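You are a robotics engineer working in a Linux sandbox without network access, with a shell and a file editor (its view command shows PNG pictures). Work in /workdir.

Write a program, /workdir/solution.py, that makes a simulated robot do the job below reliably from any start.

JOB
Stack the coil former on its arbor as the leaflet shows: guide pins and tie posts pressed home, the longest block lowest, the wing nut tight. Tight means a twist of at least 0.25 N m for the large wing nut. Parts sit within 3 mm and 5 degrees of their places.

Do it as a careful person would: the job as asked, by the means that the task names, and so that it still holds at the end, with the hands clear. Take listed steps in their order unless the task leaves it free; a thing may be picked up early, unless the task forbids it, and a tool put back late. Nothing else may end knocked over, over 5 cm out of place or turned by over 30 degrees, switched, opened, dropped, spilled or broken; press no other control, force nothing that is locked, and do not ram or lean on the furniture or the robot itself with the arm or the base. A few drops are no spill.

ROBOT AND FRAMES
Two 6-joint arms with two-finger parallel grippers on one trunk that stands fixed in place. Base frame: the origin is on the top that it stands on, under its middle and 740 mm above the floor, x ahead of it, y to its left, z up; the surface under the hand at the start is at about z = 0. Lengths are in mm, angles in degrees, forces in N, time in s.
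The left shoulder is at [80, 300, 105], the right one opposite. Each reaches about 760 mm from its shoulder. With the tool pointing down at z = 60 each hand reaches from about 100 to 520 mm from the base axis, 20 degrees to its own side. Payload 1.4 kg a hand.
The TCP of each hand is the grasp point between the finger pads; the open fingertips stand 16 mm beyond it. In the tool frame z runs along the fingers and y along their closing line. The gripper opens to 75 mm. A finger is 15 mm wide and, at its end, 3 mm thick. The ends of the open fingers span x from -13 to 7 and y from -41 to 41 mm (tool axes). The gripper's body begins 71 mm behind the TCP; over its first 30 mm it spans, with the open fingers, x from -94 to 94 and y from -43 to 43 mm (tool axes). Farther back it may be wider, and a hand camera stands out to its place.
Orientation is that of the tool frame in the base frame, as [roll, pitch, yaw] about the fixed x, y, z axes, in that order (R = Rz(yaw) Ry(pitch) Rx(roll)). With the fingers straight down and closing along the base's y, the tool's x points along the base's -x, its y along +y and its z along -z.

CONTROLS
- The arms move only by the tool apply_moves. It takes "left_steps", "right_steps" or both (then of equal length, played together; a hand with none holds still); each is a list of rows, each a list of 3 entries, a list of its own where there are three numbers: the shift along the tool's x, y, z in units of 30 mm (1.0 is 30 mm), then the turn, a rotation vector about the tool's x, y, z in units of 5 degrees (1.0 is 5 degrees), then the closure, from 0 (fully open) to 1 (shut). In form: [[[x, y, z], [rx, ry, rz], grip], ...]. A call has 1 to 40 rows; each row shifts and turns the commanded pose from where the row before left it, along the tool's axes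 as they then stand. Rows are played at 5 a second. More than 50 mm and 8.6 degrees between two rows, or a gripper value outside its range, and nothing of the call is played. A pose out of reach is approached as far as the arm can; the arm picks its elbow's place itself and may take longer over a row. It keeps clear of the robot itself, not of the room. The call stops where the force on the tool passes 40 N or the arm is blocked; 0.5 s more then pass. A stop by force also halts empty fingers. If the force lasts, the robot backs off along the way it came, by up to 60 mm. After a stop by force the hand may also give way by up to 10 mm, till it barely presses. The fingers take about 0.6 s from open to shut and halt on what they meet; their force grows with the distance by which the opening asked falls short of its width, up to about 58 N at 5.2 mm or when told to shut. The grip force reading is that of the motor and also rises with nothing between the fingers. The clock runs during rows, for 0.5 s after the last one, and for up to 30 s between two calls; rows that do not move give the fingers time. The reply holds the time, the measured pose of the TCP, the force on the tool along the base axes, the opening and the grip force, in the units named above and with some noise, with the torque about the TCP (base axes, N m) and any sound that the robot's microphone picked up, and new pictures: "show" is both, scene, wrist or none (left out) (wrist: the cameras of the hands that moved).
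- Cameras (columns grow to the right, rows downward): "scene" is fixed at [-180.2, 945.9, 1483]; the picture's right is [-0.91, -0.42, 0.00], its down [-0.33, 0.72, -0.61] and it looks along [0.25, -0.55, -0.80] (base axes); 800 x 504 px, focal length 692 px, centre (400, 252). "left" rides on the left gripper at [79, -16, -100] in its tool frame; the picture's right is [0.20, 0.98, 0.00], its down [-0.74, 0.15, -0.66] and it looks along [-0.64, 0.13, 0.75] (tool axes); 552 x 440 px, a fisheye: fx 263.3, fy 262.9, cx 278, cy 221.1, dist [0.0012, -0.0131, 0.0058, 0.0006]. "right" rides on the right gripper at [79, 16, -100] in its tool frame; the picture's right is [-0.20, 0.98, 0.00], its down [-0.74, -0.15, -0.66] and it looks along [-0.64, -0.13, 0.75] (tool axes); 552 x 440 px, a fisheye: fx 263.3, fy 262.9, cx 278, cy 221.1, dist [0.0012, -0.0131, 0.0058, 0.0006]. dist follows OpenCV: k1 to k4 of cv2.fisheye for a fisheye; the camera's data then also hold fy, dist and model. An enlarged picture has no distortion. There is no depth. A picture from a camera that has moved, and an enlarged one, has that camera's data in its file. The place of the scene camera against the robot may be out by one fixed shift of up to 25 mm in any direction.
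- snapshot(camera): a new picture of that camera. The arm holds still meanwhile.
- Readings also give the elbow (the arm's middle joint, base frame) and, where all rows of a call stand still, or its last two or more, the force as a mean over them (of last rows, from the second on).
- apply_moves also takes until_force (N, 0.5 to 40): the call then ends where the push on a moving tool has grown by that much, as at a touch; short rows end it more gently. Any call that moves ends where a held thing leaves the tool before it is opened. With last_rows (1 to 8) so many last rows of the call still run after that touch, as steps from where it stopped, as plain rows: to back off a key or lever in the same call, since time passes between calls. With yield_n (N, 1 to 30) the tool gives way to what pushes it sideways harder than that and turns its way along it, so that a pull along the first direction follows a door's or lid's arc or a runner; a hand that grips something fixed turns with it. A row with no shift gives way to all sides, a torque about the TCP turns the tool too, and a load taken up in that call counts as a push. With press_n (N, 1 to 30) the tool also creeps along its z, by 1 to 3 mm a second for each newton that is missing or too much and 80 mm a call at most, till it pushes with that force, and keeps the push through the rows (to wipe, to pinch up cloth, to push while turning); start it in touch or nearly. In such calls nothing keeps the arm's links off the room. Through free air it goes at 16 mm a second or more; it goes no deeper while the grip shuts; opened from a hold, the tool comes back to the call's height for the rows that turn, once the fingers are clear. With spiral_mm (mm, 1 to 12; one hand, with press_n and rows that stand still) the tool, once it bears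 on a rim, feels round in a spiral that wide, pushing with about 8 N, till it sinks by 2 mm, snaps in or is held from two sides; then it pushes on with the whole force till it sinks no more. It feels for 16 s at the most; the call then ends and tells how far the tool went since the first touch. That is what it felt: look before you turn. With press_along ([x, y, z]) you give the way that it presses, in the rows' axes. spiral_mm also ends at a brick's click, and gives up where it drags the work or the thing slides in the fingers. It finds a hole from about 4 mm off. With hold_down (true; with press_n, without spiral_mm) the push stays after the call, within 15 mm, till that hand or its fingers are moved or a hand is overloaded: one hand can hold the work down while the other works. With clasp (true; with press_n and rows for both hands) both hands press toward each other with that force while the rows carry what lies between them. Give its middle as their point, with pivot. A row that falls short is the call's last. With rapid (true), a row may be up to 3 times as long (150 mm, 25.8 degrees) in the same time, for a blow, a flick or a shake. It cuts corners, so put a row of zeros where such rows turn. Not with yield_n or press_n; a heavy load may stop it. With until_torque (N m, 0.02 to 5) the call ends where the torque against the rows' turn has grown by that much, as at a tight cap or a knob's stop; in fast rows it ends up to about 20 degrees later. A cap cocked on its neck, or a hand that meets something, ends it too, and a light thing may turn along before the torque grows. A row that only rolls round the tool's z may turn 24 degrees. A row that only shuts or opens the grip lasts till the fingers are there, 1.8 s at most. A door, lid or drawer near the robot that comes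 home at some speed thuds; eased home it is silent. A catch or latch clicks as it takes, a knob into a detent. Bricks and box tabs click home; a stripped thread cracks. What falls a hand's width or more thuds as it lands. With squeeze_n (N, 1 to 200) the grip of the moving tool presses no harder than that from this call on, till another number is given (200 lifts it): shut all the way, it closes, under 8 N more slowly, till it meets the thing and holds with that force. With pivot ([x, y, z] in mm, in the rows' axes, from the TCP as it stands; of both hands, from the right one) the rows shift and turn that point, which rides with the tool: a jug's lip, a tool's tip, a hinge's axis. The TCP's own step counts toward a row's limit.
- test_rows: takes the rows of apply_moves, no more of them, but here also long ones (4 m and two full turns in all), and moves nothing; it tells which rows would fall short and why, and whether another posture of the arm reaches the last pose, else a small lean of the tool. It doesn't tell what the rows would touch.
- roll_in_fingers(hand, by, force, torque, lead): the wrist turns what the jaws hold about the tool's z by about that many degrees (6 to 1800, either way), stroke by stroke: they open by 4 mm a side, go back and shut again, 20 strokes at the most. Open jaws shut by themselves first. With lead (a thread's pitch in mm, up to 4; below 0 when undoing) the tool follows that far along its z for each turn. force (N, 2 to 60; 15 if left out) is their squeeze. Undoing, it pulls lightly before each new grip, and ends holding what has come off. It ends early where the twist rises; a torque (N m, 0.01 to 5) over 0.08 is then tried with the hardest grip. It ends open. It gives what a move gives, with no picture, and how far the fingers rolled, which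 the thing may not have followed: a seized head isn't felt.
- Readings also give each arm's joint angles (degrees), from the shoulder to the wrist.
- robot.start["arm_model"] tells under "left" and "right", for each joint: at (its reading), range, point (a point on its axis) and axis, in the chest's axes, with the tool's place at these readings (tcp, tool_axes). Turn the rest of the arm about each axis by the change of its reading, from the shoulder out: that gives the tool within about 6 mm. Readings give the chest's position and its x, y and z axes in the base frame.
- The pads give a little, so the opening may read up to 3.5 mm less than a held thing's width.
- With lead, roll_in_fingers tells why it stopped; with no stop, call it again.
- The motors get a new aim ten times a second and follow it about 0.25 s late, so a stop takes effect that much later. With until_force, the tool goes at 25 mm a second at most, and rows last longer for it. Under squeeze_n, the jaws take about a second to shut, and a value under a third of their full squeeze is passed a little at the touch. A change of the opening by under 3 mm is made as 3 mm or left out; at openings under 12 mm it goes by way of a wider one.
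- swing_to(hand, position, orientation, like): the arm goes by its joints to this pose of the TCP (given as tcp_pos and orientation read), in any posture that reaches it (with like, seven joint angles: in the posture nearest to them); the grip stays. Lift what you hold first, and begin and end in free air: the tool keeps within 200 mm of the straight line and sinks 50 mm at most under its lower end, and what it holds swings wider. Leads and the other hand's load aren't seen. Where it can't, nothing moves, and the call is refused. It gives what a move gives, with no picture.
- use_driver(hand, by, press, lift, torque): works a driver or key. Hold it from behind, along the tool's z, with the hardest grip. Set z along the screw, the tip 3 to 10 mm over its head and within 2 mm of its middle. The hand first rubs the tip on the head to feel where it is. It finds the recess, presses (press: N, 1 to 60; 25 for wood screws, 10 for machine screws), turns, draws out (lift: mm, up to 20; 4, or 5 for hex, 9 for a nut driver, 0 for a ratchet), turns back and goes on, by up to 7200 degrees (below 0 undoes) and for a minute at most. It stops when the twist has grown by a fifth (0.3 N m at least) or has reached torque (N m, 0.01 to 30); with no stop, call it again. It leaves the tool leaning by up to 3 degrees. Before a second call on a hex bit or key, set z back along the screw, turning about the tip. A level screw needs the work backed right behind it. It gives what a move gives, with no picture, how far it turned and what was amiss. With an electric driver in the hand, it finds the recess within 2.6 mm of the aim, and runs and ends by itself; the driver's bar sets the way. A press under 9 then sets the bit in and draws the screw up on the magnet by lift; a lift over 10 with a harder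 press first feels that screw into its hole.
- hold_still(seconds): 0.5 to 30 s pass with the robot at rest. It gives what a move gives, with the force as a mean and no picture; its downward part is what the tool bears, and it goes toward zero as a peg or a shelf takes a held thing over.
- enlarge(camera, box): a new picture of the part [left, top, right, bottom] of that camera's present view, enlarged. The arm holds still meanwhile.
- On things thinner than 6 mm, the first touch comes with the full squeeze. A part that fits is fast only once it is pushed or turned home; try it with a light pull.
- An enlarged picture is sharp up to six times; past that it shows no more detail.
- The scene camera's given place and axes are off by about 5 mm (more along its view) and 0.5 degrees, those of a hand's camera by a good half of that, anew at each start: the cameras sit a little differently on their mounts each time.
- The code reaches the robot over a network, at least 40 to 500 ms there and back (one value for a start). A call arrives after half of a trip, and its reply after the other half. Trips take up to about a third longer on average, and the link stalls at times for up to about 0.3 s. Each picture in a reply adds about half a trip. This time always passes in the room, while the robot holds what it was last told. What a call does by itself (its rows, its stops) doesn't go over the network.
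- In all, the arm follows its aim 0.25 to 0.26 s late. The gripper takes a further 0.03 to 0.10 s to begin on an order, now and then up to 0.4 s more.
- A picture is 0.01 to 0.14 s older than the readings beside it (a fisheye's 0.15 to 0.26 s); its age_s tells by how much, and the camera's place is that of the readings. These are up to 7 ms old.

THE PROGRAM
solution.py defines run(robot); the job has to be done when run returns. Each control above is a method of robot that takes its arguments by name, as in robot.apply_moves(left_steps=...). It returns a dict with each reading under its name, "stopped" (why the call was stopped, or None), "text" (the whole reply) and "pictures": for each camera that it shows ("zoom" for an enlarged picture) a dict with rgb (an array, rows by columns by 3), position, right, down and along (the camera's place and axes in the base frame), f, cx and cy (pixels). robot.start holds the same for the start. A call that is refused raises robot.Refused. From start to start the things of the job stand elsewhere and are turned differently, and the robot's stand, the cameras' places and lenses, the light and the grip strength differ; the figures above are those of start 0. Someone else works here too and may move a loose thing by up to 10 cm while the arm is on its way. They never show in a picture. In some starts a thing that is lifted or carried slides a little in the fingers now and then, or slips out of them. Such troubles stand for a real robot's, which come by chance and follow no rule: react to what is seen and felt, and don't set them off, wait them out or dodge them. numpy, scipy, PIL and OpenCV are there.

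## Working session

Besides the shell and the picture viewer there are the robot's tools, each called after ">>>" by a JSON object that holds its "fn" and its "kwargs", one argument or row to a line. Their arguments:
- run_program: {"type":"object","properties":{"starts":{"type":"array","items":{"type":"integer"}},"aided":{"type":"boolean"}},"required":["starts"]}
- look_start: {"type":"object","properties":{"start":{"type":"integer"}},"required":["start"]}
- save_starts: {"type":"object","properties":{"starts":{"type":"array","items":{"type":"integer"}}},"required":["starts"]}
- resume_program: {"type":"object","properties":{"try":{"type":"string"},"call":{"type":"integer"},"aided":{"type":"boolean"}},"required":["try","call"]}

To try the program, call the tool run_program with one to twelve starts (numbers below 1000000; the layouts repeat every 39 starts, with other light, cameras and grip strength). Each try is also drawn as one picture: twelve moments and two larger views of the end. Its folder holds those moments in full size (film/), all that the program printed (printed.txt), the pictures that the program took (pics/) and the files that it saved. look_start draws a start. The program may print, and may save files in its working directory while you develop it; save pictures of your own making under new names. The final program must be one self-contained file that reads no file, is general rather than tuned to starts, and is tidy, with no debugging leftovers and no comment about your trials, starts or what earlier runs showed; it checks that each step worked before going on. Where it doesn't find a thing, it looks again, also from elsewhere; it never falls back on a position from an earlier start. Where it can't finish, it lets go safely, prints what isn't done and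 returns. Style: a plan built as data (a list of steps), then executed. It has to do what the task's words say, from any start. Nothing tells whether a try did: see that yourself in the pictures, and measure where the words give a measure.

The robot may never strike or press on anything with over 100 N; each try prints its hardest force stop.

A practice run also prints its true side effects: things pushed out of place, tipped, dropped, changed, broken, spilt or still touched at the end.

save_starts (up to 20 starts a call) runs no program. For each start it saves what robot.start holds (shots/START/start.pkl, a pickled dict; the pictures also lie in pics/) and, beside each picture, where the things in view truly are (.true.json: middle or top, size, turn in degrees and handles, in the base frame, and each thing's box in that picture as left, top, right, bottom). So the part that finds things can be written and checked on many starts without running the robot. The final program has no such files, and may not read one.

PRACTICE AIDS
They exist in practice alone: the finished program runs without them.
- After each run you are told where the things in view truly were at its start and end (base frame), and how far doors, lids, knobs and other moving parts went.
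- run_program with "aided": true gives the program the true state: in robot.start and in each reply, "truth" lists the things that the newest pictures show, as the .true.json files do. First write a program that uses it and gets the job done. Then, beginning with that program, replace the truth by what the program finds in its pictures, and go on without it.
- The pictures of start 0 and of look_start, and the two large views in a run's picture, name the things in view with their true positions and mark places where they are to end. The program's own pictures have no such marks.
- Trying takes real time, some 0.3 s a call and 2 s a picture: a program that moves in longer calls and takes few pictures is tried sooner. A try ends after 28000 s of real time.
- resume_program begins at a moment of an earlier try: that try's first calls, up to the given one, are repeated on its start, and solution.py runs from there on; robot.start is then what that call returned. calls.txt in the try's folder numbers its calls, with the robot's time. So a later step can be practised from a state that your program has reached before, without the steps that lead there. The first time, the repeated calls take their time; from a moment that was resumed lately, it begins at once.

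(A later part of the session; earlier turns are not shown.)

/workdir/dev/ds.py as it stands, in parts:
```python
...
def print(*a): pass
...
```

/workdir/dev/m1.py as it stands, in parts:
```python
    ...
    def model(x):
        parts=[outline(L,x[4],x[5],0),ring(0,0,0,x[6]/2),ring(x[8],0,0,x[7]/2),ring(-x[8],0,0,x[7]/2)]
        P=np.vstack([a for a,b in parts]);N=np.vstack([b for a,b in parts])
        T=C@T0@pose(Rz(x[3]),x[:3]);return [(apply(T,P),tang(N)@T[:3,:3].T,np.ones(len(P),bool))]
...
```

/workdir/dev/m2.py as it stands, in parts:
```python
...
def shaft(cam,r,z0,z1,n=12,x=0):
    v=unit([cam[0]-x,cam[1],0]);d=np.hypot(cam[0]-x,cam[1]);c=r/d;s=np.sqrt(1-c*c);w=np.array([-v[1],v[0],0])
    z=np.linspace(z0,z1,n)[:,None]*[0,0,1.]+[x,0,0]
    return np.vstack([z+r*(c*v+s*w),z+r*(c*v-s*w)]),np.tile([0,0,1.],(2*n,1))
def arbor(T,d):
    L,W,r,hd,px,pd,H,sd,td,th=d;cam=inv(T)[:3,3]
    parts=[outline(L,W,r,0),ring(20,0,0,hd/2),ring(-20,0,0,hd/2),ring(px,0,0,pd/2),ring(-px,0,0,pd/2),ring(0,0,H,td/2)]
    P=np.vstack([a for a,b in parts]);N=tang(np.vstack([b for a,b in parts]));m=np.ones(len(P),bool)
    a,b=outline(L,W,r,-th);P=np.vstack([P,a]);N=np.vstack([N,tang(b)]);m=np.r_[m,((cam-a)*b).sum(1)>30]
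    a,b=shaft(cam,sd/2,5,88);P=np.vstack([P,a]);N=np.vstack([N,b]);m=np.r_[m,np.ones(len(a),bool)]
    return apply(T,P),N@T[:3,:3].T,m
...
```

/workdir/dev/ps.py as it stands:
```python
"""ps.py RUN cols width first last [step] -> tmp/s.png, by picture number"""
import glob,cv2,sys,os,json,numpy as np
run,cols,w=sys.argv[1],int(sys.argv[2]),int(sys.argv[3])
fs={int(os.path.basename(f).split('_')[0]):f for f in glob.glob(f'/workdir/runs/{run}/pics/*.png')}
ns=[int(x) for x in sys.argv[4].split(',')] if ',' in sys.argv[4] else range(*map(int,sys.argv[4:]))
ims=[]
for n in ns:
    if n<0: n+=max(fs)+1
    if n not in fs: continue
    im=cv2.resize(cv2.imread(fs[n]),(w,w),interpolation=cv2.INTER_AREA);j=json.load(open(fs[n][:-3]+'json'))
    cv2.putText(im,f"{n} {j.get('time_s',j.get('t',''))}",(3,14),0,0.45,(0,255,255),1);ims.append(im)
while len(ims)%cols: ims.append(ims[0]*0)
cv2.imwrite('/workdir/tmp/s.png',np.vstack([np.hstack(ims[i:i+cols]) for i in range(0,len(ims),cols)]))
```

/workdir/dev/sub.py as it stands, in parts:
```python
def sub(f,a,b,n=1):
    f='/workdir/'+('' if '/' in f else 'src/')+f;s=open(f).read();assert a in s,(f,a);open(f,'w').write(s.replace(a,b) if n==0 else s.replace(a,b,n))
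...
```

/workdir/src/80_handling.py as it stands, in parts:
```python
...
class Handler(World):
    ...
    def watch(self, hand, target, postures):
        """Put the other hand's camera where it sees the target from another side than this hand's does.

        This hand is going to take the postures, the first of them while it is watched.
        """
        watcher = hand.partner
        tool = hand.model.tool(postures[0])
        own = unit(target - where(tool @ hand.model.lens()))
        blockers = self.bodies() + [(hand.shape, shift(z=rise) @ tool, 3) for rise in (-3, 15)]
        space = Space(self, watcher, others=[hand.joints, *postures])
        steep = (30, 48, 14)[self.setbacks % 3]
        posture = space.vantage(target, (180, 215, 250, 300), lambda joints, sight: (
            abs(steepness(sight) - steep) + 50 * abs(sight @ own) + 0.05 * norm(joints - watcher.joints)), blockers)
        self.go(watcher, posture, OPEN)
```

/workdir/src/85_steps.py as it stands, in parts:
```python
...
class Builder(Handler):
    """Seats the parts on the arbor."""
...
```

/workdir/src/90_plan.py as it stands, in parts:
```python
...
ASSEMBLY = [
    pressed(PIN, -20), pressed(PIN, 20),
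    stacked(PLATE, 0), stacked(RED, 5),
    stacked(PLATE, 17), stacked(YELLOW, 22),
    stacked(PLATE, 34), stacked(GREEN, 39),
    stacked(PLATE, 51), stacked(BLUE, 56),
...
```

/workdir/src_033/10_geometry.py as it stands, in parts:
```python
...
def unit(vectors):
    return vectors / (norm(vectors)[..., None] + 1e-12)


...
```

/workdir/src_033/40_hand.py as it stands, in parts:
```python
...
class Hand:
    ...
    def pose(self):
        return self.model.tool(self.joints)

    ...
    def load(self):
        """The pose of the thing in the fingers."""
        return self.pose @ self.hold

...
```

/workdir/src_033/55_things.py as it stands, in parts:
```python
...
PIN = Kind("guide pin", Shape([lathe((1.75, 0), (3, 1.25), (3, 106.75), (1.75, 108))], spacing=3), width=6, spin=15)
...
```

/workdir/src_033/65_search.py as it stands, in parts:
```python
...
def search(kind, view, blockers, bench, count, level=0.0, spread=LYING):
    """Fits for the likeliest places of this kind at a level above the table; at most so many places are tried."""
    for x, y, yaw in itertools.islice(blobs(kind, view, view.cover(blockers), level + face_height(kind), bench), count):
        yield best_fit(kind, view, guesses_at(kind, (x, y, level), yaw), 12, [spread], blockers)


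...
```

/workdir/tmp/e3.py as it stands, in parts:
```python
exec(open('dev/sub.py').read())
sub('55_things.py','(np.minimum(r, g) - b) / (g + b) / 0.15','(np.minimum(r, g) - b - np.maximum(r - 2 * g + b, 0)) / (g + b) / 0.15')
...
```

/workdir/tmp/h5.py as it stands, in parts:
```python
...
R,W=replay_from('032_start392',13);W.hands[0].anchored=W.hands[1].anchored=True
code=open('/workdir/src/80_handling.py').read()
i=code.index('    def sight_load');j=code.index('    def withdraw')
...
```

```bash
cd /workdir; cat runs/037_start541/pics/121_zoom.json | cut -c1-600; echo; sed -n 94,104p runs/037_start541/calls.txt | cut -c1-200; python3 dev/ps.py 037_start541 4 400 121,122,124,125,128,129,132,133,136,137,139,140
```

```text
{"position": [455.7, 249.0, 181.7], "right": [0.9428, -0.2986, 0.1485], "down": [-0.1595, -0.0127, 0.9871], "along": [-0.2928, -0.9543, -0.0596], "f": 939.2, "cx": 222.7, "cy": 417.3, "age_s": 0.229}

94 194.8 s enlarge
95 201.8 s apply_moves
96 207.3 s apply_moves
97 207.5 s enlarge
98 208.0 s enlarge
99 211.3 s apply_moves
100 211.5 s enlarge
101 211.9 s enlarge
102 215.2 s apply_moves
103 215.3 s enlarge
104 215.8 s enlarge
```

View /workdir/tmp/s.png

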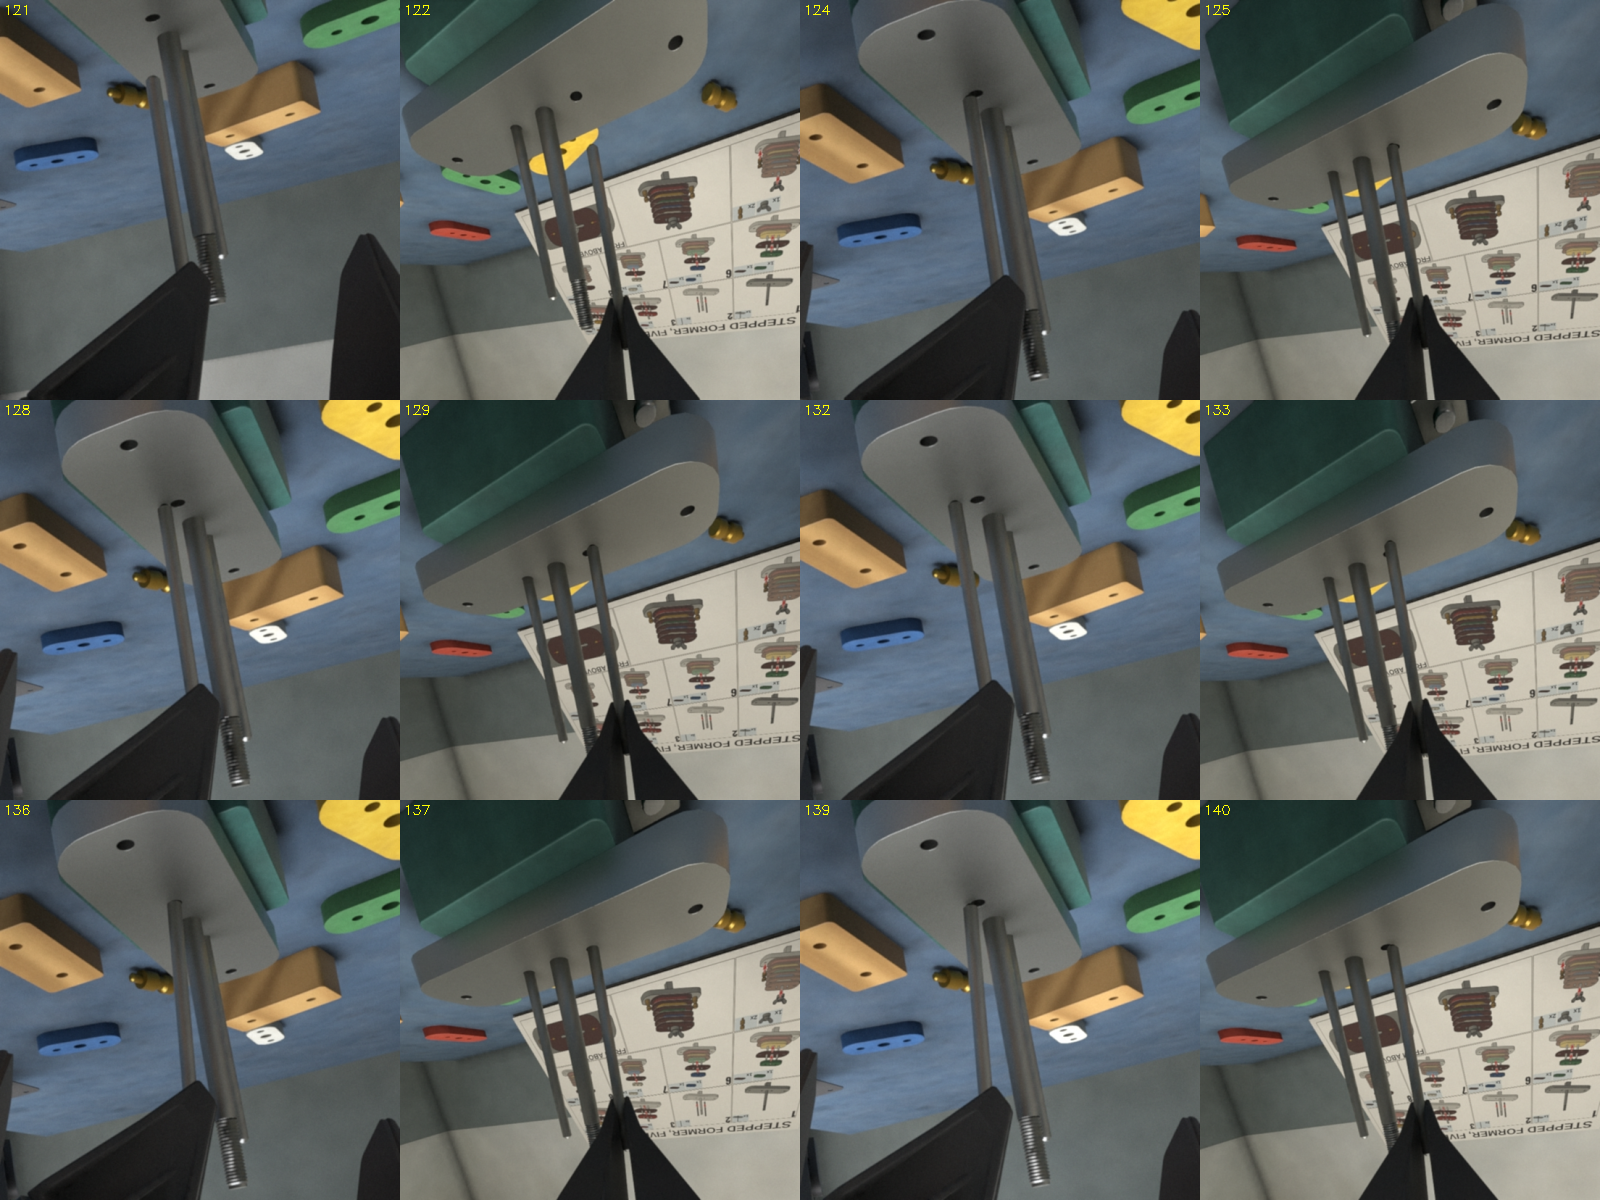

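```bash
cd /workdir; cat > tmp/pinang.py <<'E'
import pickle,numpy as np,glob,re,sys
rows=[]
for d in sorted(glob.glob('runs/03[0-25-9]_*')+glob.glob('runs/04*')):
    if len(sys.argv)>1 and not d[5:8] in sys.argv[1:]: continue
    try: L=pickle.load(open(d+'/log.pkl','rb'));N=open(d+'/notes.txt').read().splitlines()
    except Exception: continue
    cur=None
    for l in N:
        m=re.match(r'(\d+) \d+s (.*)',l)
        if not m: continue
        n,t=int(m[1]),m[2]
        if t.startswith('MARK'):
            if cur and cur['ang']: rows.append(cur)
            cur=dict(d=d[5:],k=t[5:],dips=0,sb=0,ang=[],hand=None) if t[5:] in('0','1') else None
        if not cur: continue
        if t.startswith('choose'): cur['hand']='left' if 'left' in t else 'right'
        if 'dip 0' in t: cur['dips']+=1
        if 'into its hole' in t: cur['sb']+=1
        if 'load' in t and ' at ' in t and not cur['ang'] and n<len(L):
            a={}
            for i in (n-1,n):
                if L[i][0]=='enlarge':
                    p=L[i][2]['pictures']['zoom'];h,w=500,500
                    s=np.array(p['along'])
                    # direction of picture centre
                    s=s+np.array(p['right'])*(250-p['cx'])/p['f']+np.array(p['down'])*(250-p['cy'])/p['f']
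                    a[L[i][1]['camera']]=round(float(np.degrees(np.arctan2(abs(s[0]),abs(s[1])))))
            if len(a)==2 and cur['hand']: cur['ang']=[a[cur['hand']],a['left' if cur['hand']=='right' else 'right']]
    if cur and cur['ang']: rows.append(cur)
print(len(rows))
for k in '01':
  for lo,hi in((0,10),(10,20),(20,30),(30,45),(45,91)):
    R=[r for r in rows if lo<=min(r['ang'])<hi and r['k']==k]
    if R: print('pin',k,lo,hi,len(R),'dips',sorted(r['dips'] for r in R),'sb',sum(r['sb'] for r in R))
for r in rows:
    if r['dips']>6: print(r)
E
python3 tmp/pinang.py; python3 -c "
from PIL import Image;print(Image.open('/workdir/runs/037_start541/pics/121_zoom.png').size)"; grep -c "pin does not go into" runs/03[34]_*/printed.txt | grep -v ":0"; cat src/90_plan.py
```

```text
144
pin 0 10 20 2 dips [2, 6] sb 0
pin 0 20 30 5 dips [1, 1, 1, 3, 8] sb 1
pin 0 30 45 65 dips [1, 1, 1, 1, 1, 1, 1, 1, 1, 1, 1, 1, 1, 1, 1, 1, 1, 1, 1, 1, 1, 1, 1, 1, 1, 1, 1, 1, 1, 1, 1, 1, 1, 1, 1, 2, 2, 2, 2, 2, 2, 2, 2, 2, 2, 2, 2, 2, 2, 2, 2, 2, 2, 2, 2, 3, 3, 4, 4, 8, 8, 8, 8, 8, 8] sb 6
pin 1 0 10 1 dips [1] sb 0
pin 1 10 20 27 dips [1, 1, 1, 1, 1, 1, 1, 1, 1, 1, 1, 1, 1, 1, 1, 1, 1, 1, 1, 1, 1, 2, 2, 2, 2, 2, 32] sb 5
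pin 1 20 30 13 dips [1, 1, 1, 1, 1, 1, 2, 2, 2, 2, 2, 4, 7] sb 0
pin 1 30 45 31 dips [1, 1, 1, 1, 1, 1, 1, 1, 1, 1, 1, 1, 1, 1, 1, 1, 1, 1, 1, 1, 2, 2, 2, 2, 2, 2, 2, 3, 4, 5, 6] sb 0
{'d': '030_start283', 'k': '0', 'dips': 8, 'sb': 1, 'ang': [40, 33], 'hand': 'right'}
{'d': '030_start367', 'k': '0', 'dips': 8, 'sb': 1, 'ang': [39, 36], 'hand': 'right'}
{'d': '031_start428', 'k': '0', 'dips': 8, 'sb': 1, 'ang': [39, 30], 'hand': 'right'}
{'d': '035_start584', 'k': '0', 'dips': 8, 'sb': 1, 'ang': [37, 29], 'hand': 'right'}
{'d': '036_start510', 'k': '0', 'dips': 8, 'sb': 1, 'ang': [40, 33], 'hand': 'right'}
{'d': '036_start525', 'k': '0', 'dips': 8, 'sb': 1, 'ang': [40, 33], 'hand': 'right'}
{'d': '037_start517', 'k': '1', 'dips': 7, 'sb': 0, 'ang': [31, 28], 'hand': 'left'}
{'d': '037_start530', 'k': '0', 'dips': 8, 'sb': 1, 'ang': [40, 33], 'hand': 'right'}
{'d': '037_start541', 'k': '1', 'dips': 32, 'sb': 5, 'ang': [66, 14], 'hand': 'right'}
(552, 552)
# -------------------------------------------------------------------------------------------------------- plan

ATTEMPTS = 12                           # at one step


def pressed(kind, x):
    return Step(Builder.press_in, kind, x, rim=0, free=-HOLE_DEPTH, home=-HOLE_DEPTH, slack=-math.inf)


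def stacked(kind, home):
    return Step(Builder.stack, kind, 0, rim=SHAFT, free=max(home, 70), home=home, slack=2.5)


ASSEMBLY = [
    pressed(PIN, -20), pressed(PIN, 20),
    stacked(PLATE, 0), stacked(RED, 5),
    stacked(PLATE, 17), stacked(YELLOW, 22),
    stacked(PLATE, 34), stacked(GREEN, 39),
    stacked(PLATE, 51), stacked(BLUE, 56),
    stacked(PLATE, 68), stacked(WHITE, 73),
    stacked(PLATE, 85),
    pressed(POST, -70), pressed(POST, 70),
    Step(Builder.stack, NUT, 0, rim=SHAFT, free=109, home=THREAD, slack=8),
    Step(Builder.screw_down, NUT, 0, rim=THREAD, free=90, home=90, slack=2.5),
]
CLEARING = [replace(step, action=functools.partial(Builder.move_in_time, earlier=ASSEMBLY[2:n]))
            for n, step in enumerate(ASSEMBLY[:-1]) if step.kind not in (PIN, PLATE)]
PLAN = [*ASSEMBLY[:2], *CLEARING, replace(ASSEMBLY[1], action=Builder.right_pins), *ASSEMBLY[2:]]


def carry_out(builder, step):
    """Do one step, trying again in other ways after a setback."""
    placed = lambda: sum(thing.placed for thing in builder.things)
    before = placed()
    for builder.setbacks in range(ATTEMPTS):
        try:
            if builder.setbacks:
                builder.recover(step)
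            if placed() == before:
                step.action(builder, step)
            return
        except (Setback, ValueError, cv2.error) as setback:
            print(f"Setback: {setback}.")
    raise Setback(f"the {step.kind.name} was given up")


def run(robot):
    builder, todo = Builder(robot), list(PLAN)
    try:
        builder.get_ready()
        while todo:
            carry_out(builder, todo[0])
            todo.pop(0)
        print("The coil former is stacked and its nut is tight.")
    except Setback as setback:
        left = [f"{step.action.__name__} {step.kind.name}" for step in ASSEMBLY if any(step is each for each in todo)]
        print(f"Stopped: {setback}. Not done: {', '.join(left)}.")
    builder.retire((todo or PLAN)[0])
```

```bash
cd /workdir; cat > tmp/pintrue.py <<'E'
import pickle,numpy as np,re,sys
d='runs/'+sys.argv[1];lo,hi=map(int,sys.argv[2:4])
L=pickle.load(open(d+'/log.pkl','rb'));N=open(d+'/notes.txt').read().splitlines()
for l in N:
    m=re.match(r'(\d+) \d+s (.*)',l)
    if m and lo<=int(m[1])<=hi:
        r=L[int(m[1])][2]
        T=[([round(x) for x in t['centre']],t.get('tilt')) for t in (r.get('truth') or []) if t['name']=='guide pin' and t['centre'][2]>94]
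        print(m[1],re.sub(r'\.0\b','',re.sub(' +',' ',m[2]))[:130],T)
E
grep -n "MARK\|Setback" runs/037_start530/notes.txt | head -4; python3 tmp/pintrue.py 037_start530 50 122;  grep -n "MARK\|Setback" runs/036_start510/notes.txt | head -4; python3 tmp/pintrue.py 036_start510 55 125
```

```text
1:58 126s MARK 0
27:102 206s Setback: the guide pin does not go into its hole.
39:126 246s MARK 1
57:176 356s MARK 2
58 MARK 0 []
58 choose guide pin right 15 lean 50 [12. 3. 93.] at [ 302. -171. 58.] []
60  again 0.87 [ 1.6 0.8 6. 0.8 -5.2 -0. ] []
64  load 0.97 [ 2.5 -0.8 0.9 -0.4 1.9 1. ] w 4.8 [([308, -160, 99], 2)]
64 placing 12 low -10 [([308, -160, 99], 2)]
68  load 0.9 [ 4.4 0.2 2.3 0.2 -4.2 -0.3] w 4.8 at [-10.6 1.5 23.2 -0.9 4.5 -0.7] F 0.72 [([338, -6, 126], 7)]
69  dip 0 5 [-3.3 -0.8 -1.9 -0.1 0.4 0.2] F 1.9 [([333, -6, 101], 3)]
71  load 0.82 [ 1.1 0.3 -1.3 0.3 -2.8 -0.5] w 4.8 at [-6.4 -1.6 -1.4 -0.3 3.2 0.3] F 1.9 [([333, -6, 101], 3)]
72  dip 0 5 [-3.4 -0.2 -0.8 -0. 0.7 -0.2] F 0.5 [([332, -9, 102], 0)]
74  load 0.89 [ 2.5 0.7 -4.7 -0.2 -0.2 -0. ] w 4.8 at [ 3.2 0.9 0.8 -0.2 0.8 -0. ] F 0.5 [([332, -9, 102], 0)]
74  rub 3 [([332, -9, 102], 0)]
78  load 0.87 [-0.2 0.1 -0.4 -0.1 -0. 0.1] w 4.8 at [ 3.3 0.4 1.2 0. -0.4 0.1] F -0.1 [([333, -8, 102], 1)]
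79  dip 0 5 [-3.5 -1.1 -0.4 -0.1 0.9 0.2] F 1.5 [([334, -4, 101], 0)]
81  load 0.72 [-1.7 0. -1.5 0. -0. 0. ] w 4.8 at [-1.5 -1.7 2.4 -0.1 0.9 0.2] F 1.5 [([334, -4, 101], 0)]
82  dip 0 5 [-4.6 -1.8 0.7 -0.1 1.2 0.1] F 3.8 [([335, -5, 99], 1)]
84  load 0.73 [-0.8 0. -0.6 -0. 0.2 0.1] w 4.8 at [-1.8 -0.9 2. -0.2 1. 0.1] F 3.8 [([335, -5, 99], 1)]
84  rub 3 [([335, -5, 99], 1)]
88  load 0.74 [-2.2 0.1 -2.1 0.2 -0.2 0.1] w 4.8 at [-1.5 -1. 4.1 0.3 0.4 0. ] F 1.8 [([335, -5, 99], 1)]
89  dip 0 5 [-5.6 -1.6 4.3 -0.3 1.7 0.1] F 3.8 [([335, -5, 99], 1)]
91  load 0.88 [ 3.1 -0.5 1.2 0.5 2. -0. ] w 4.8 at [ 1.4 1.2 1.7 0.6 -0.2 -0.3] F 3.8 [([335, -5, 99], 1)]
91  rub 3 [([335, -5, 99], 1)]
95  load 0.72 [-2.2 0.2 -1. -0.3 -1.3 0.2] w 4.8 at [-1.1 -0.4 2.9 -0.1 1.2 -0.2] F 0.6 [([335, -5, 98], 1)]
96  dip 0 5 [-5.3 -2.3 3.1 -0.4 1.3 -0.1] F 4.9 [([335, -5, 99], 1)]
98  load 0.72 [ 0.1 0.2 0.4 -0.2 -0.1 0.2] w 4.8 at [-1.8 -0.9 3. -0.7 1.4 -0.1] F 4.9 [([335, -5, 99], 1)]
98  rub 3 [([335, -5, 99], 1)]
102  load 0.69 [-1.1 -0.1 -1.2 0.1 0.3 -0.1] w 4.8 at [-0.9 -0.7 4.2 0.2 0.1 0.2] F 1.7 [([335, -5, 98], 1)]
102 Setback: the guide pin does not go into its hole. [([335, -5, 98], 1)]
103  load 0.88 [ 1.7 -0.2 1.5 -0.1 2.6 0.2] w 4.8 [([335, -5, 98], 1)]
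103 placing 1 low -10 [([335, -5, 98], 1)]
108  load 0.87 [ 1.2 0.7 2.5 0.1 -2.9 0.4] w 4.8 at [-6.2 -4.7 23.6 -0.8 2.9 -0.2] F -1.35 [([333, -2, 122], 3)]
109  dip 0 5 [-4.6 1.2 2.9 0.4 1.2 0.1] F 6.6 [([339, -4, 102], 1)]
111  load 0.87 [ 2.3 -0.5 1.1 0.3 1.4 -0. ] w 4.8 at [-2. 4. 0.6 1. -0. -0.1] F 6.6 [([339, -4, 102], 1)]
112  dip 0 5 [-2.6 -0.3 -0.3 0.2 0.6 -0. ] F 1.8 [([334, -5, 101], 1)]
114  load 1 [-0. -0.1 0. 0.1 0.1 -0.1] w 4.8 at [-0.2 -0.4 -0.9 0.4 0.5 -0. ] F 1.8 [([334, -5, 101], 1)]
114  rub 3 [([334, -5, 101], 1)]
118  load 0.92 [ 0. -0. -0. 0.2 0.1 -0. ] w 4.8 at [ 0.2 -0.2 -3.2 0.2 -0.3 0.1] F 0.9 [([335, -5, 98], 0)]
119 HEARD snap []
1:56 118s MARK 0
27:100 209s Setback: the guide pin does not go into its hole.
38:124 259s MARK 1
52:157 340s MARK 2
56 MARK 0 []
56 choose guide pin right 13 lean 50 [-11. -6. 93.] at [ 442. -297. 58.] []
58  again 0.81 [-0.7 -3.6 2.7 -2.5 4.1 -0. ] []
62  load 0.93 [ 2.3 -1. -0. -0.4 1. 1.2] w 4.9 [([447, -300, 98], 2)]
62 placing 12 low -10 [([447, -300, 98], 2)]
66  load 0.99 [ 0.2 -0.1 -0.6 -0. 0.1 0.1] w 4.9 at [ 1.3 0.3 27.7 -0.3 -0.2 0.1] F 0.55 [([383, -158, 129], 6)]
67  dip 0 5 [ 0.6 0.6 -1.3 0.2 -0.4 0. ] F 2.8 [([383, -159, 101], 6)]
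69  load 0.87 [ 2.6 0.4 -1.7 0.3 -5.4 -0.5] w 4.9 at [ 7.1 2.7 -0.4 2.5 -5.3 0.2] F 2.8 [([383, -158, 101], 6)]
70  dip 0 5 [ 4.7 -0.7 0. -0. -0.9 -0.1] F 2 [([384, -160, 102], 1)]
72  load 0.81 [ 0.6 0.1 -0.2 0.2 0.7 -0.1] w 4.9 at [ 2.7 -3. -0.5 -0.6 -0.5 -0.2] F 2 [([385, -160, 102], 1)]
72  rub 3 [([385, -160, 102], 1)]
76  load 0.8 [-0.3 -0.1 -0. 0.3 0.5 -0.2] w 4.9 at [ 0.7 -2.8 -0.3 -0.9 0. -0.3] F 0.4 [([383, -160, 102], 1)]
77  dip 0 5 [ 4.7 -0.7 -0.3 -0.4 -1. 0.1] F 2.9 [([384, -158, 102], 1)]
79  load 0.86 [-2. -0.1 0.4 -0.1 0.8 0.1] w 4.9 at [ 3.4 -0.5 0.9 -0.7 -0.2 0.1] F 2.9 [([384, -158, 102], 1)]
80  dip 0 5 [ 5.2 -0.1 1.2 -0. -1.1 -0.3] F 3.4 [([383, -160, 102], 2)]
82  load 0.77 [ 1.1 0.1 -0.9 0.1 -0.7 -0.1] w 4.9 at [ 2.7 -0.7 0.9 0.2 -1.8 -0.3] F 3.4 [([383, -160, 102], 2)]
82  rub 3 [([383, -160, 102], 2)]
86  load 0.76 [ 0.1 0.3 0.8 -0.3 -0.9 0.2] w 4.9 at [ 1.1 1.2 0.1 0.5 -0.5 0. ] F 0.7 [([381, -160, 102], 0)]
87  dip 0 5 [ 3.9 -0.8 -0.2 -0.2 -0.8 0.2] F 3 [([381, -161, 102], 1)]
89  load 0.83 [-1.1 -0. -1.1 0.2 0.2 -0. ] w 4.9 at [ 0.3 -1.2 1.7 -0.4 -0.7 0.1] F 3 [([381, -161, 102], 1)]
89  rub 3 [([381, -161, 102], 1)]
93  load 0.98 [ 3.2 0.9 -4.5 -0. -0.5 0.3] w 4.9 at [-4.9 -1.3 2.4 0.1 -0.4 -0.2] F 0.6 [([381, -161, 102], 1)]
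94  dip 0 5 [ 6.2 -0.1 1.5 0.2 -1.3 -0.6] F 6.3 [([386, -155, 101], 1)]
96  load 0.86 [-0.3 -0.2 -1.3 0.2 1.3 -0.1] w 4.9 at [ 0.7 -0.8 2.5 -0.6 -0.3 -0.7] F 6.3 [([386, -155, 101], 1)]
96  rub 3 [([386, -155, 101], 1)]
100  load 0.84 [-2.9 -0. -2.6 0.1 -0.2 0. ] w 4.9 at [ 0.7 0.1 4. 0.1 0.1 -0.5] F 1.4 [([386, -155, 99], 0)]
100 Setback: the guide pin does not go into its hole. [([386, -155, 99], 0)]
101  load 0.76 [-0.9 -0.3 0.3 0.4 -3.6 -0.4] w 4.9 [([386, -155, 99], 0)]
101 placing 0 low -10 [([386, -155, 99], 0)]
106  load 0.82 [3.5 0.9 3.1 0.3 5.1 0.6] w 4.9 at [-8.9 -1.9 21.6 -2.5 4.6 -0.7] F -0.95 [([383, -158, 121], 3)]
107  dip 0 5 [ 0.5 -3.7 2.8 0.2 -0.9 -0.9] F 3.4 [([389, -157, 102], 3)]
109  load 0.87 [ 2.1 -0.4 0.2 -0.4 -1. 0.5] w 4.9 at [ 1.4 -4. 1.4 1.3 -1.4 -0.9] F 3.4 [([390, -156, 102], 3)]
110  dip 0 5 [ 2.8 -2.4 3.8 -0.7 -1.2 -0.2] F 3.6 [([386, -154, 104], 2)]
112  load 0.87 [ 0.7 -0.1 1.3 0.3 0.2 -0.2] w 4.9 at [ 2.1 -1.5 1.9 -1.1 -1.2 -0.2] F 3.6 [([386, -154, 104], 2)]
112  rub 3 [([386, -154, 104], 2)]
116 HEARD snap []
122 LEANED -20 90 [ 0.3 0.1 -0.2] []
124 MARK 1 []
124 choose guide pin right 7 lean 60 [-12. -7. 94.] at [ 490. -301. 58.] []
```

```bash
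cd /workdir; sed -n 60,259p src/50_vision.py
```

```text
        """Which points are in plain view."""
        shown = self.frames(points)
        for shape, pose, grow in self.with_gripper(blockers):
            back = inverse(pose)
            shown[shown] = ~shape.hides(carry(back, self.eye), carry(back, points[shown]), grow)
        return shown

    def cover(self, blockers):
        """A mask of the pixels that the gripper and the blockers take up."""
        mask = np.zeros(self.image.shape[:2], np.float32)
        for shape, pose, _ in self.with_gripper(blockers):
            for hull in shape.hulls:
                corners = carry(pose, hull.points[hull.vertices])
                points = np.linspace(corners, corners[:, None], 5).reshape(-1, 3) if len(corners) < 20 else corners
                points = points[unit(points - self.eye) @ self.pose[:3, Z] > 0.1]
                if len(points) > 2:
                    cv2.fillConvexPoly(mask, cv2.convexHull(self.pixels(points).astype(np.int32)), 1)
        return cv2.dilate(mask, np.ones((5, 5)))

    def sample(self, image, pixels):
        """The image's values at pixels that are given as a table of (column, row)."""
        return cv2.remap(image, pixels.astype(np.float32), None, cv2.INTER_LINEAR, borderMode=cv2.BORDER_CONSTANT)

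    def grain(self):
        """The direction of the edge at each pixel, as cosine and sine of twice its angle; zero where there is none."""
        dx, dy = (cv2.Sobel(self.image, cv2.CV_32F, *order, scale=1 / 8) for order in ((1, 0), (0, 1)))
        xx, xy, yy = ((a * b).sum(2) for a, b in ((dx, dx), (dx, dy), (dy, dy)))
        return np.dstack([xx - yy, 2 * xy]) / (xx + yy + 5 ** 2)[..., None]

    def expect(self, shape, pose, blockers):
        """The shape's edge points that should show, their pixels and normals, and their share of the outline."""
        edges = shape.outline(carry(inverse(pose), self.eye))
        shown = self.shows(carry(pose, edges[:, 0]), blockers)
        points, directions = edges[shown, 0], edges[shown, 1]
        pixels = self.pixels(carry(pose, points))
        along = unit(self.pixels(carry(pose, points + 0.1 * directions)) - pixels)
        return points, pixels, along[:, ::-1] * [1, -1], shown.sum() / max(len(shown), 1)

    def agreement(self, pixels, normals, shifts=np.zeros((1, 2))):
        """How well the picture's edges run like the expected ones, for each shift of them and each point."""
        twice = np.column_stack([normals[:, 0] ** 2 - normals[:, 1] ** 2, 2 * normals[:, 0] * normals[:, 1]])
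        return (self.sample(self.grain, pixels + shifts[:, None]) * twice).sum(-1)

    def nearest_edges(self, pixels, normals, reach):
        """How far along its normal each pixel is from an edge; not a number where none is within reach."""
        steps = np.arange(-reach - 1, reach + 1.01, 0.5)
        line = pixels[:, None] + steps[:, None] * normals[:, None]
        aside = normals[:, None, ::-1] * [1, -1]
        profile = sum(self.sample(self.image, line + k * aside) for k in (-1, 0, 1)) / 3
        slope, steps = norm(profile[:, 2:] - profile[:, :-2]), steps[2:-2]
        before, here, after = slope[:, :-2], slope[:, 1:-1], slope[:, 2:]
        peaks = (here >= after) & (here > before) & (here > 4)
        rating = peaks * np.minimum(here, 20 + 0.15 * here) * np.exp(-0.5 * (steps / (0.8 * reach)) ** 2)
        best = np.arange(len(pixels)), rating.argmax(1)
        fine = 0.25 * (before - after)[best] / np.minimum((before - 2 * here + after)[best], -1e-6)
        return np.where(peaks[best], steps[best[1]] + fine, np.nan)

    def rate_shifts(self, shape, pose, reach, blockers):
        """How well the shape fits when it is shifted by up to reach mm across the picture.

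        Returns three axes, the last of them along the line of sight, and a square table over the first two.
        """
        points, pixels, normals, seen = self.expect(shape, pose, blockers)
        if len(points) < 15:
            return None
        middle = carry(pose, points.mean(0))
        axes = np.linalg.svd([middle - self.eye])[2][::-1]
        scale = self.pixels(middle + axes[:2]) - self.pixels(middle)
        steps = np.linspace(-reach, reach, 2 * min(math.ceil(reach * norm(scale).max() / 1.5), 22) + 1)
        thin = slice(None, None, 1 + len(pixels) // 200)
        ratings = self.agreement(pixels[thin], normals[thin], np.column_stack(grid(steps, steps)) @ scale).mean(1)
        return axes, ratings.reshape(len(steps), -1) * min(1, 0.4 + 0.8 * seen)


def align(shape, guesses, reach, views, blockers=()):
    """Shift each guess by up to reach mm to where it fits the views best; best guesses first."""
    rated = []
    for guess in guesses:
        tables = list(filter(None, (view.rate_shifts(shape, guess, reach, blockers) for view in views)))
        if tables:
            steps = np.linspace(-reach, reach, len(tables[0][1]))
            moves = np.column_stack(grid(steps, steps, steps if tables[1:] else 0)) @ tables[0][0]
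            ratings = -0.05 * norm(moves) / reach
            for axes, table in tables:
                cells = np.rint((axes[:2] @ moves.T / reach + 1).clip(0, 2) * (len(table) // 2)).astype(int)
                ratings += table[tuple(cells)]
            rated.append((ratings.max(), shift(*moves[ratings.argmax()]) @ guess))
    return [guess for _, guess in sorted(rated, key=lambda entry: -entry[0])]


def fit(shape, start, frame, spread, views, blockers=(), reaches=(6, 4, 3, 2, 2), guess=None):
    """Fit a shape to the edges in the views.

    It is expected at start, give or take the spread: shifts along and turns about the axes of the frame.
    The search begins at the guess.
    """
    back = inverse(frame)
    motion = np.zeros(6) if guess is None else untwist(back @ guess @ inverse(start) @ frame)
    placed = lambda: frame @ twist(motion) @ back @ start
    for reach in reaches:
        matches, supported, seen = [], [], []
        for view in views:
            points, pixels, normals, share = view.expect(shape, placed(), blockers)
            seen.append(share)
            if len(points) >= 8:
                offsets = view.nearest_edges(pixels, normals, reach)
                supported.append(np.mean((abs(offsets) < 1) & (view.agreement(pixels, normals)[0] > 0.25)))
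                found = np.isfinite(offsets)
                matches.append((view, points[found], normals[found], ((pixels * normals).sum(1) + offsets)[found]))
        if not matches:
            return Fit(start, 0.0, 0.0)
        for _ in range(3):
            rows, misses = [], []
            for view, points, normals, targets in matches:
                points = carry(placed(), points)
                probes = points + np.vstack([np.zeros(3), 0.01 * frame[:3, :3].T])[:, None]
                places = (view.pixels(probes) * normals).sum(-1)
                slopes = (places[1:] - places[0]).T / 0.01
                miss = targets - places[0]
                weight = 2 * min(1, 8 / math.sqrt(len(miss) + 1)) / np.hypot(1, miss / (0.2 * reach))
                levers = carry(back, points) - motion[:3]
                rows.append(weight[:, None] * np.hstack([slopes, np.cross(levers, slopes) * RAD]))
                misses.append(weight * miss)
            rows = np.vstack(rows)
            values = np.concatenate(misses) + rows @ motion
            motion = np.linalg.solve(rows.T @ rows + np.diag(1 / np.square(spread)), rows.T @ values)
    return Fit(placed(), np.mean(np.sqrt(supported)) ** 2, max(seen), rows, values - rows @ motion)


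def join(shape, start, frame, spread, views, guesses, reach, blockers):
    """Fit a shape in each view on its own, and weigh together the fits that agree best; a view may be left out."""
    prior, choices = np.diag(1 / np.square(spread)), []
    for view in views:
        loose = np.sqrt(np.square(spread) + view.doubt.diagonal())
        choices.append([(0.3, np.zeros((6, 6)), np.zeros(6))])
        for guess in align(shape, guesses, reach, [view], blockers)[:5]:
            found = fit(shape, start, frame, loose, [view], blockers, guess=guess)
            if found.support > 0.3:
                weight = found.rows.T @ found.rows
                choices[-1].append((0.3 + (found.support - 0.3) * min(1, 2.5 * found.seen),
                                    np.linalg.solve(np.eye(6) + weight @ view.doubt, weight),
                                    untwist(inverse(frame) @ found.pose @ inverse(start) @ frame)))
    joined = []
    for choice in itertools.product(*choices):
        supports, weights, motions = map(np.array, zip(*choice))
        motion = np.linalg.solve(prior + weights.sum(0), np.einsum("nij,nj->i", weights, motions))
        strain = np.einsum("ni,nij,nj", motions - motion, weights, motions - motion) + motion @ prior @ motion
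        joined.append(Fit(frame @ twist(motion) @ inverse(frame) @ start, supports.mean() - strain / 400, 1.0))
    return best_of(joined)


class Calibration:
    """Works out both arms' errors, and the arbor's place, from all sightings of the arbor and of the fingers."""

    NOISE = np.array([0.25] * 3 + [0.08] * 3)           # of a camera's pose, beyond what the arm's model explains

    def __init__(self, hands, arbor):
        self.hands, self.arbor = hands, arbor
        self.sightings = {hand: [] for hand in hands}

    def add(self, view, found, of_arbor=True):
        """Keep a fit that was made in the camera's frame."""
        basis, rows = np.linalg.qr(found.rows)
        damping = inverse(np.linalg.cholesky(np.eye(6) + (rows * self.NOISE ** 2) @ rows.T))
        self.sightings[view.hand].append((view.joints, of_arbor, inverse(found.pose) @ view.pose,
                                          damping @ rows, damping @ basis.T @ found.values))

    def misses(self, hand, errors, arbor):
        """For each set of errors and each sighting, how far they disagree."""
        joints, of_arbor, seen, rows, values = map(np.array, zip(*self.sightings[hand]))
        errors = errors[:, None]
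        expected = np.where(of_arbor[:, None, None], inverse(hand.model.camera(joints, errors)) @ arbor[:, None],
                            inverse(hand.model.lens(errors)))
        return (rows @ untwist(expected @ seen)[..., None])[..., 0] - values

    def solve(self, rounds):
        """Improve the errors, and with them the arbor's place."""
        size = len(ArmModel.SPREAD)
        probes = 1e-3 * np.vstack([np.zeros(size + 3), np.eye(size + 3)])
        level = lambda moves: shift(moves[..., 0], moves[..., 1]) @ self.arbor.pose @ turn(Z, moves[..., 2])
        spread = np.concatenate([ArmModel.SPREAD, ArmModel.SPREAD, [100.0] * 3])
        for _ in range(rounds):
            rows = [np.diag(1 / spread)]
            values = [-np.concatenate([hand.model.errors for hand in self.hands] + [np.zeros(3)]) / spread]
            for n, hand in enumerate(self.hands):
                if self.sightings[hand]:
                    misses = self.misses(hand, hand.model.errors + probes[:, :size], level(probes[:, size:]))
                    lengths = norm(misses[0])
                    misses /= np.hypot(1, lengths / max(4, 2 * np.median(lengths)))[:, None]
                    block = np.zeros((misses[0].size, len(spread)))
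                    block[:, np.r_[n * size:(n + 1) * size, -3:0]] = (misses[1:] - misses[0]).reshape(size + 3, -1).T
                    rows.append(block / 1e-3)
                    values.append(-misses[0].ravel())
            step = np.linalg.lstsq(np.vstack(rows), np.concatenate(values), rcond=None)[0]
            for n, hand in enumerate(self.hands):
                hand.model.errors = hand.model.errors + step[n * size:(n + 1) * size]
            self.arbor.pose = level(step[-3:])
```

```bash
cd /workdir; cat > tmp/tilterr.py <<'E'
import pickle,numpy as np,glob,re,sys
E=[];first=[]
for d in sorted(sum((glob.glob(f'runs/{p}_*') for p in sys.argv[1:]),[])):
    L=pickle.load(open(d+'/log.pkl','rb'));N=open(d+'/notes.txt').read().splitlines();k=None
    for l in N:
        m=re.match(r'(\d+) \d+s (.*)',l)
        if not m: continue
        n,t=int(m[1]),m[2]
        if t.startswith('MARK'): k=t[5:];c=0
        if k in('0','1') and 'load' in t and ' at ' in t:
            a=np.array(re.search(r'at \[(.*?)\]',t)[1].split(),float)
            T=[t for t in (L[n][2].get('truth') or []) if t['name']=='guide pin' and t['centre'][2]>94]
            if len(T)==1:
                e=abs(np.hypot(a[3],a[4])-T[0].get('tilt',0));c+=1
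                if c<=3: E.append(e)
                if e>2 and c<=3: print(d[5:],k,n,round(e,1),end='; ')
E=np.array(E);print();print(len(E),'>1.5',(E>1.5).sum(),'>2.5',(E>2.5).sum(),'mean',E.mean().round(2))
E
python3 tmp/tilterr.py 035 036 037
python3 - <<'E'
exec(open('dev/sub.py').read())
sub('80_handling.py','''        watcher = hand.partner
        tool = hand.model.tool(postures[0])
''','''        def sameness(sight):
            """How little this line of sight adds; a pin has to be seen from the side, and apart from the shaft."""
            if hand.held.kind is not PIN:
                return abs(sight @ own)
            level, apart = unit(sight * (1, 1, 0)), (0.65, 0.85)[self.setbacks % 2]
            return abs(level @ own) + 3 * max(apart - abs(level @ self.arbor.pose[:3, Y]), 0)

        watcher = hand.partner
        tool = hand.model.tool(postures[0])
''')
sub('80_handling.py','50 * abs(sight @ own) + 0.05','50 * sameness(sight) + 0.05')
E
grep -n "def vantage" -A32 src/60_space.py; cat > tmp/exp2.py <<'E'

WALL_LIMIT=25000
if os.path.exists('/workdir/tmp/EXPERIMENT') if (os:=__import__('os')) else 0:
    WALL_LIMIT=600
    PLAN=ASSEMBLY[:2]+[replace(ASSEMBLY[1],action=Builder.right_pins)]
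E
touch tmp/EXPERIMENT; dev/build.sh dev/dbg.py tmp/exp2.py
```

```text
035_start556 1 108 6.6; 035_start556 1 111 6.2; 035_start556 1 129 5.4; 035_start584 1 235 5.5; 036_start510 0 66 5.6; 036_start539 1 97 6.5; 036_start539 1 100 4.6; 036_start539 1 103 5.6; 036_start540 0 86 4.2; 037_start510 0 66 2.5; 037_start517 1 128 6.4; 037_start517 1 131 6.7; 037_start517 1 134 6.2; 037_start530 0 68 2.4; 037_start539 1 101 5.5; 037_start539 1 104 4.2; 037_start539 1 107 3.8; 
204 >1.5 20 >2.5 15 mean 0.81
108:    def vantage(self, target, distances, cost, blockers=()):
109-        """Joint angles from which the camera has the target in view, if possible past the blockers.
110-
111-        cost(joints, sight) rates the candidates; sight is the direction from the camera to the target.
112-        """
113-        hand = self.hand
114-        heading, lean, roll, aside, distance = grid(np.arange(0, 360, 15), np.arange(-30, 91, 10), (-25, 0, 25),
115-                                                    (-15, 0, 15), distances)
116-        tools, lens = tool_pose(heading, lean, roll), hand.model.lens()
117-        sight = (tools @ lens @ turn(Y, aside) @ turn(X, 22))[:, :3, Z]
118-        eyes = target - distance[:, None] * sight
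119-        tools = shift(*(eyes - where(tools @ lens)).T) @ tools
120-        joints = hand.model.joints(tools)
121-        lowest = (tools[:, Z, :3] @ gripper(OPEN, hand.side).corners.T).min(1) + tools[:, Z, 3]
122-        possible = np.flatnonzero((leeway(joints) > 5) & (lowest > self.floor + MARGIN))
123-        costs = (cost(joints, sight) + abs(aside) / 5)[possible]
124-        for shape, pose, grow in blockers:
125-            back = inverse(pose)
126-            costs += 100 * shape.hides(carry(back, target), carry(back, eyes[possible]), grow)
127-        for n in possible[np.argsort(costs)][:2500]:
128-            if self.clearance(joints[n], OPEN) > MARGIN + 4:
129-                return joints[n]
130-        raise Setback(f"the {hand.name} arm finds no place to look from")
131-
132-    def best_way(self, tools, moves, opening, bonus=0.0, to_beat=-np.inf):
133-        """Of these tool poses, the one with the most room after each of the moves; as (rating, index or None).
134-
135-        The fingers have one opening throughout, or one for each move.
136-        """
137-        joints = self.hand.model.joints(moves[:, None] @ tools)
138-        room = leeway(joints).min(0)
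139-        ratings = np.where(room > 3, np.minimum(room, 15) + bonus, -np.inf)
140-        best = (to_beat, None)
2501 solution.py
```

```bash
cd /workdir; python3 - <<'E'
exec(open('dev/sub.py').read())
sub('80_handling.py','3 * max(apart - abs(level @ self.arbor.pose[:3, Y]), 0)','3 * (apart - abs(level @ self.arbor.pose[:3, Y])).clip(0)')
E
grep -n "^def unit" -A3 src/10_geometry.py; dev/build.sh dev/dbg.py tmp/exp2.py
```

```text
38:def unit(vectors):
39-    return vectors / (norm(vectors)[..., None] + 1e-12)
40-
41-
2501 solution.py
```

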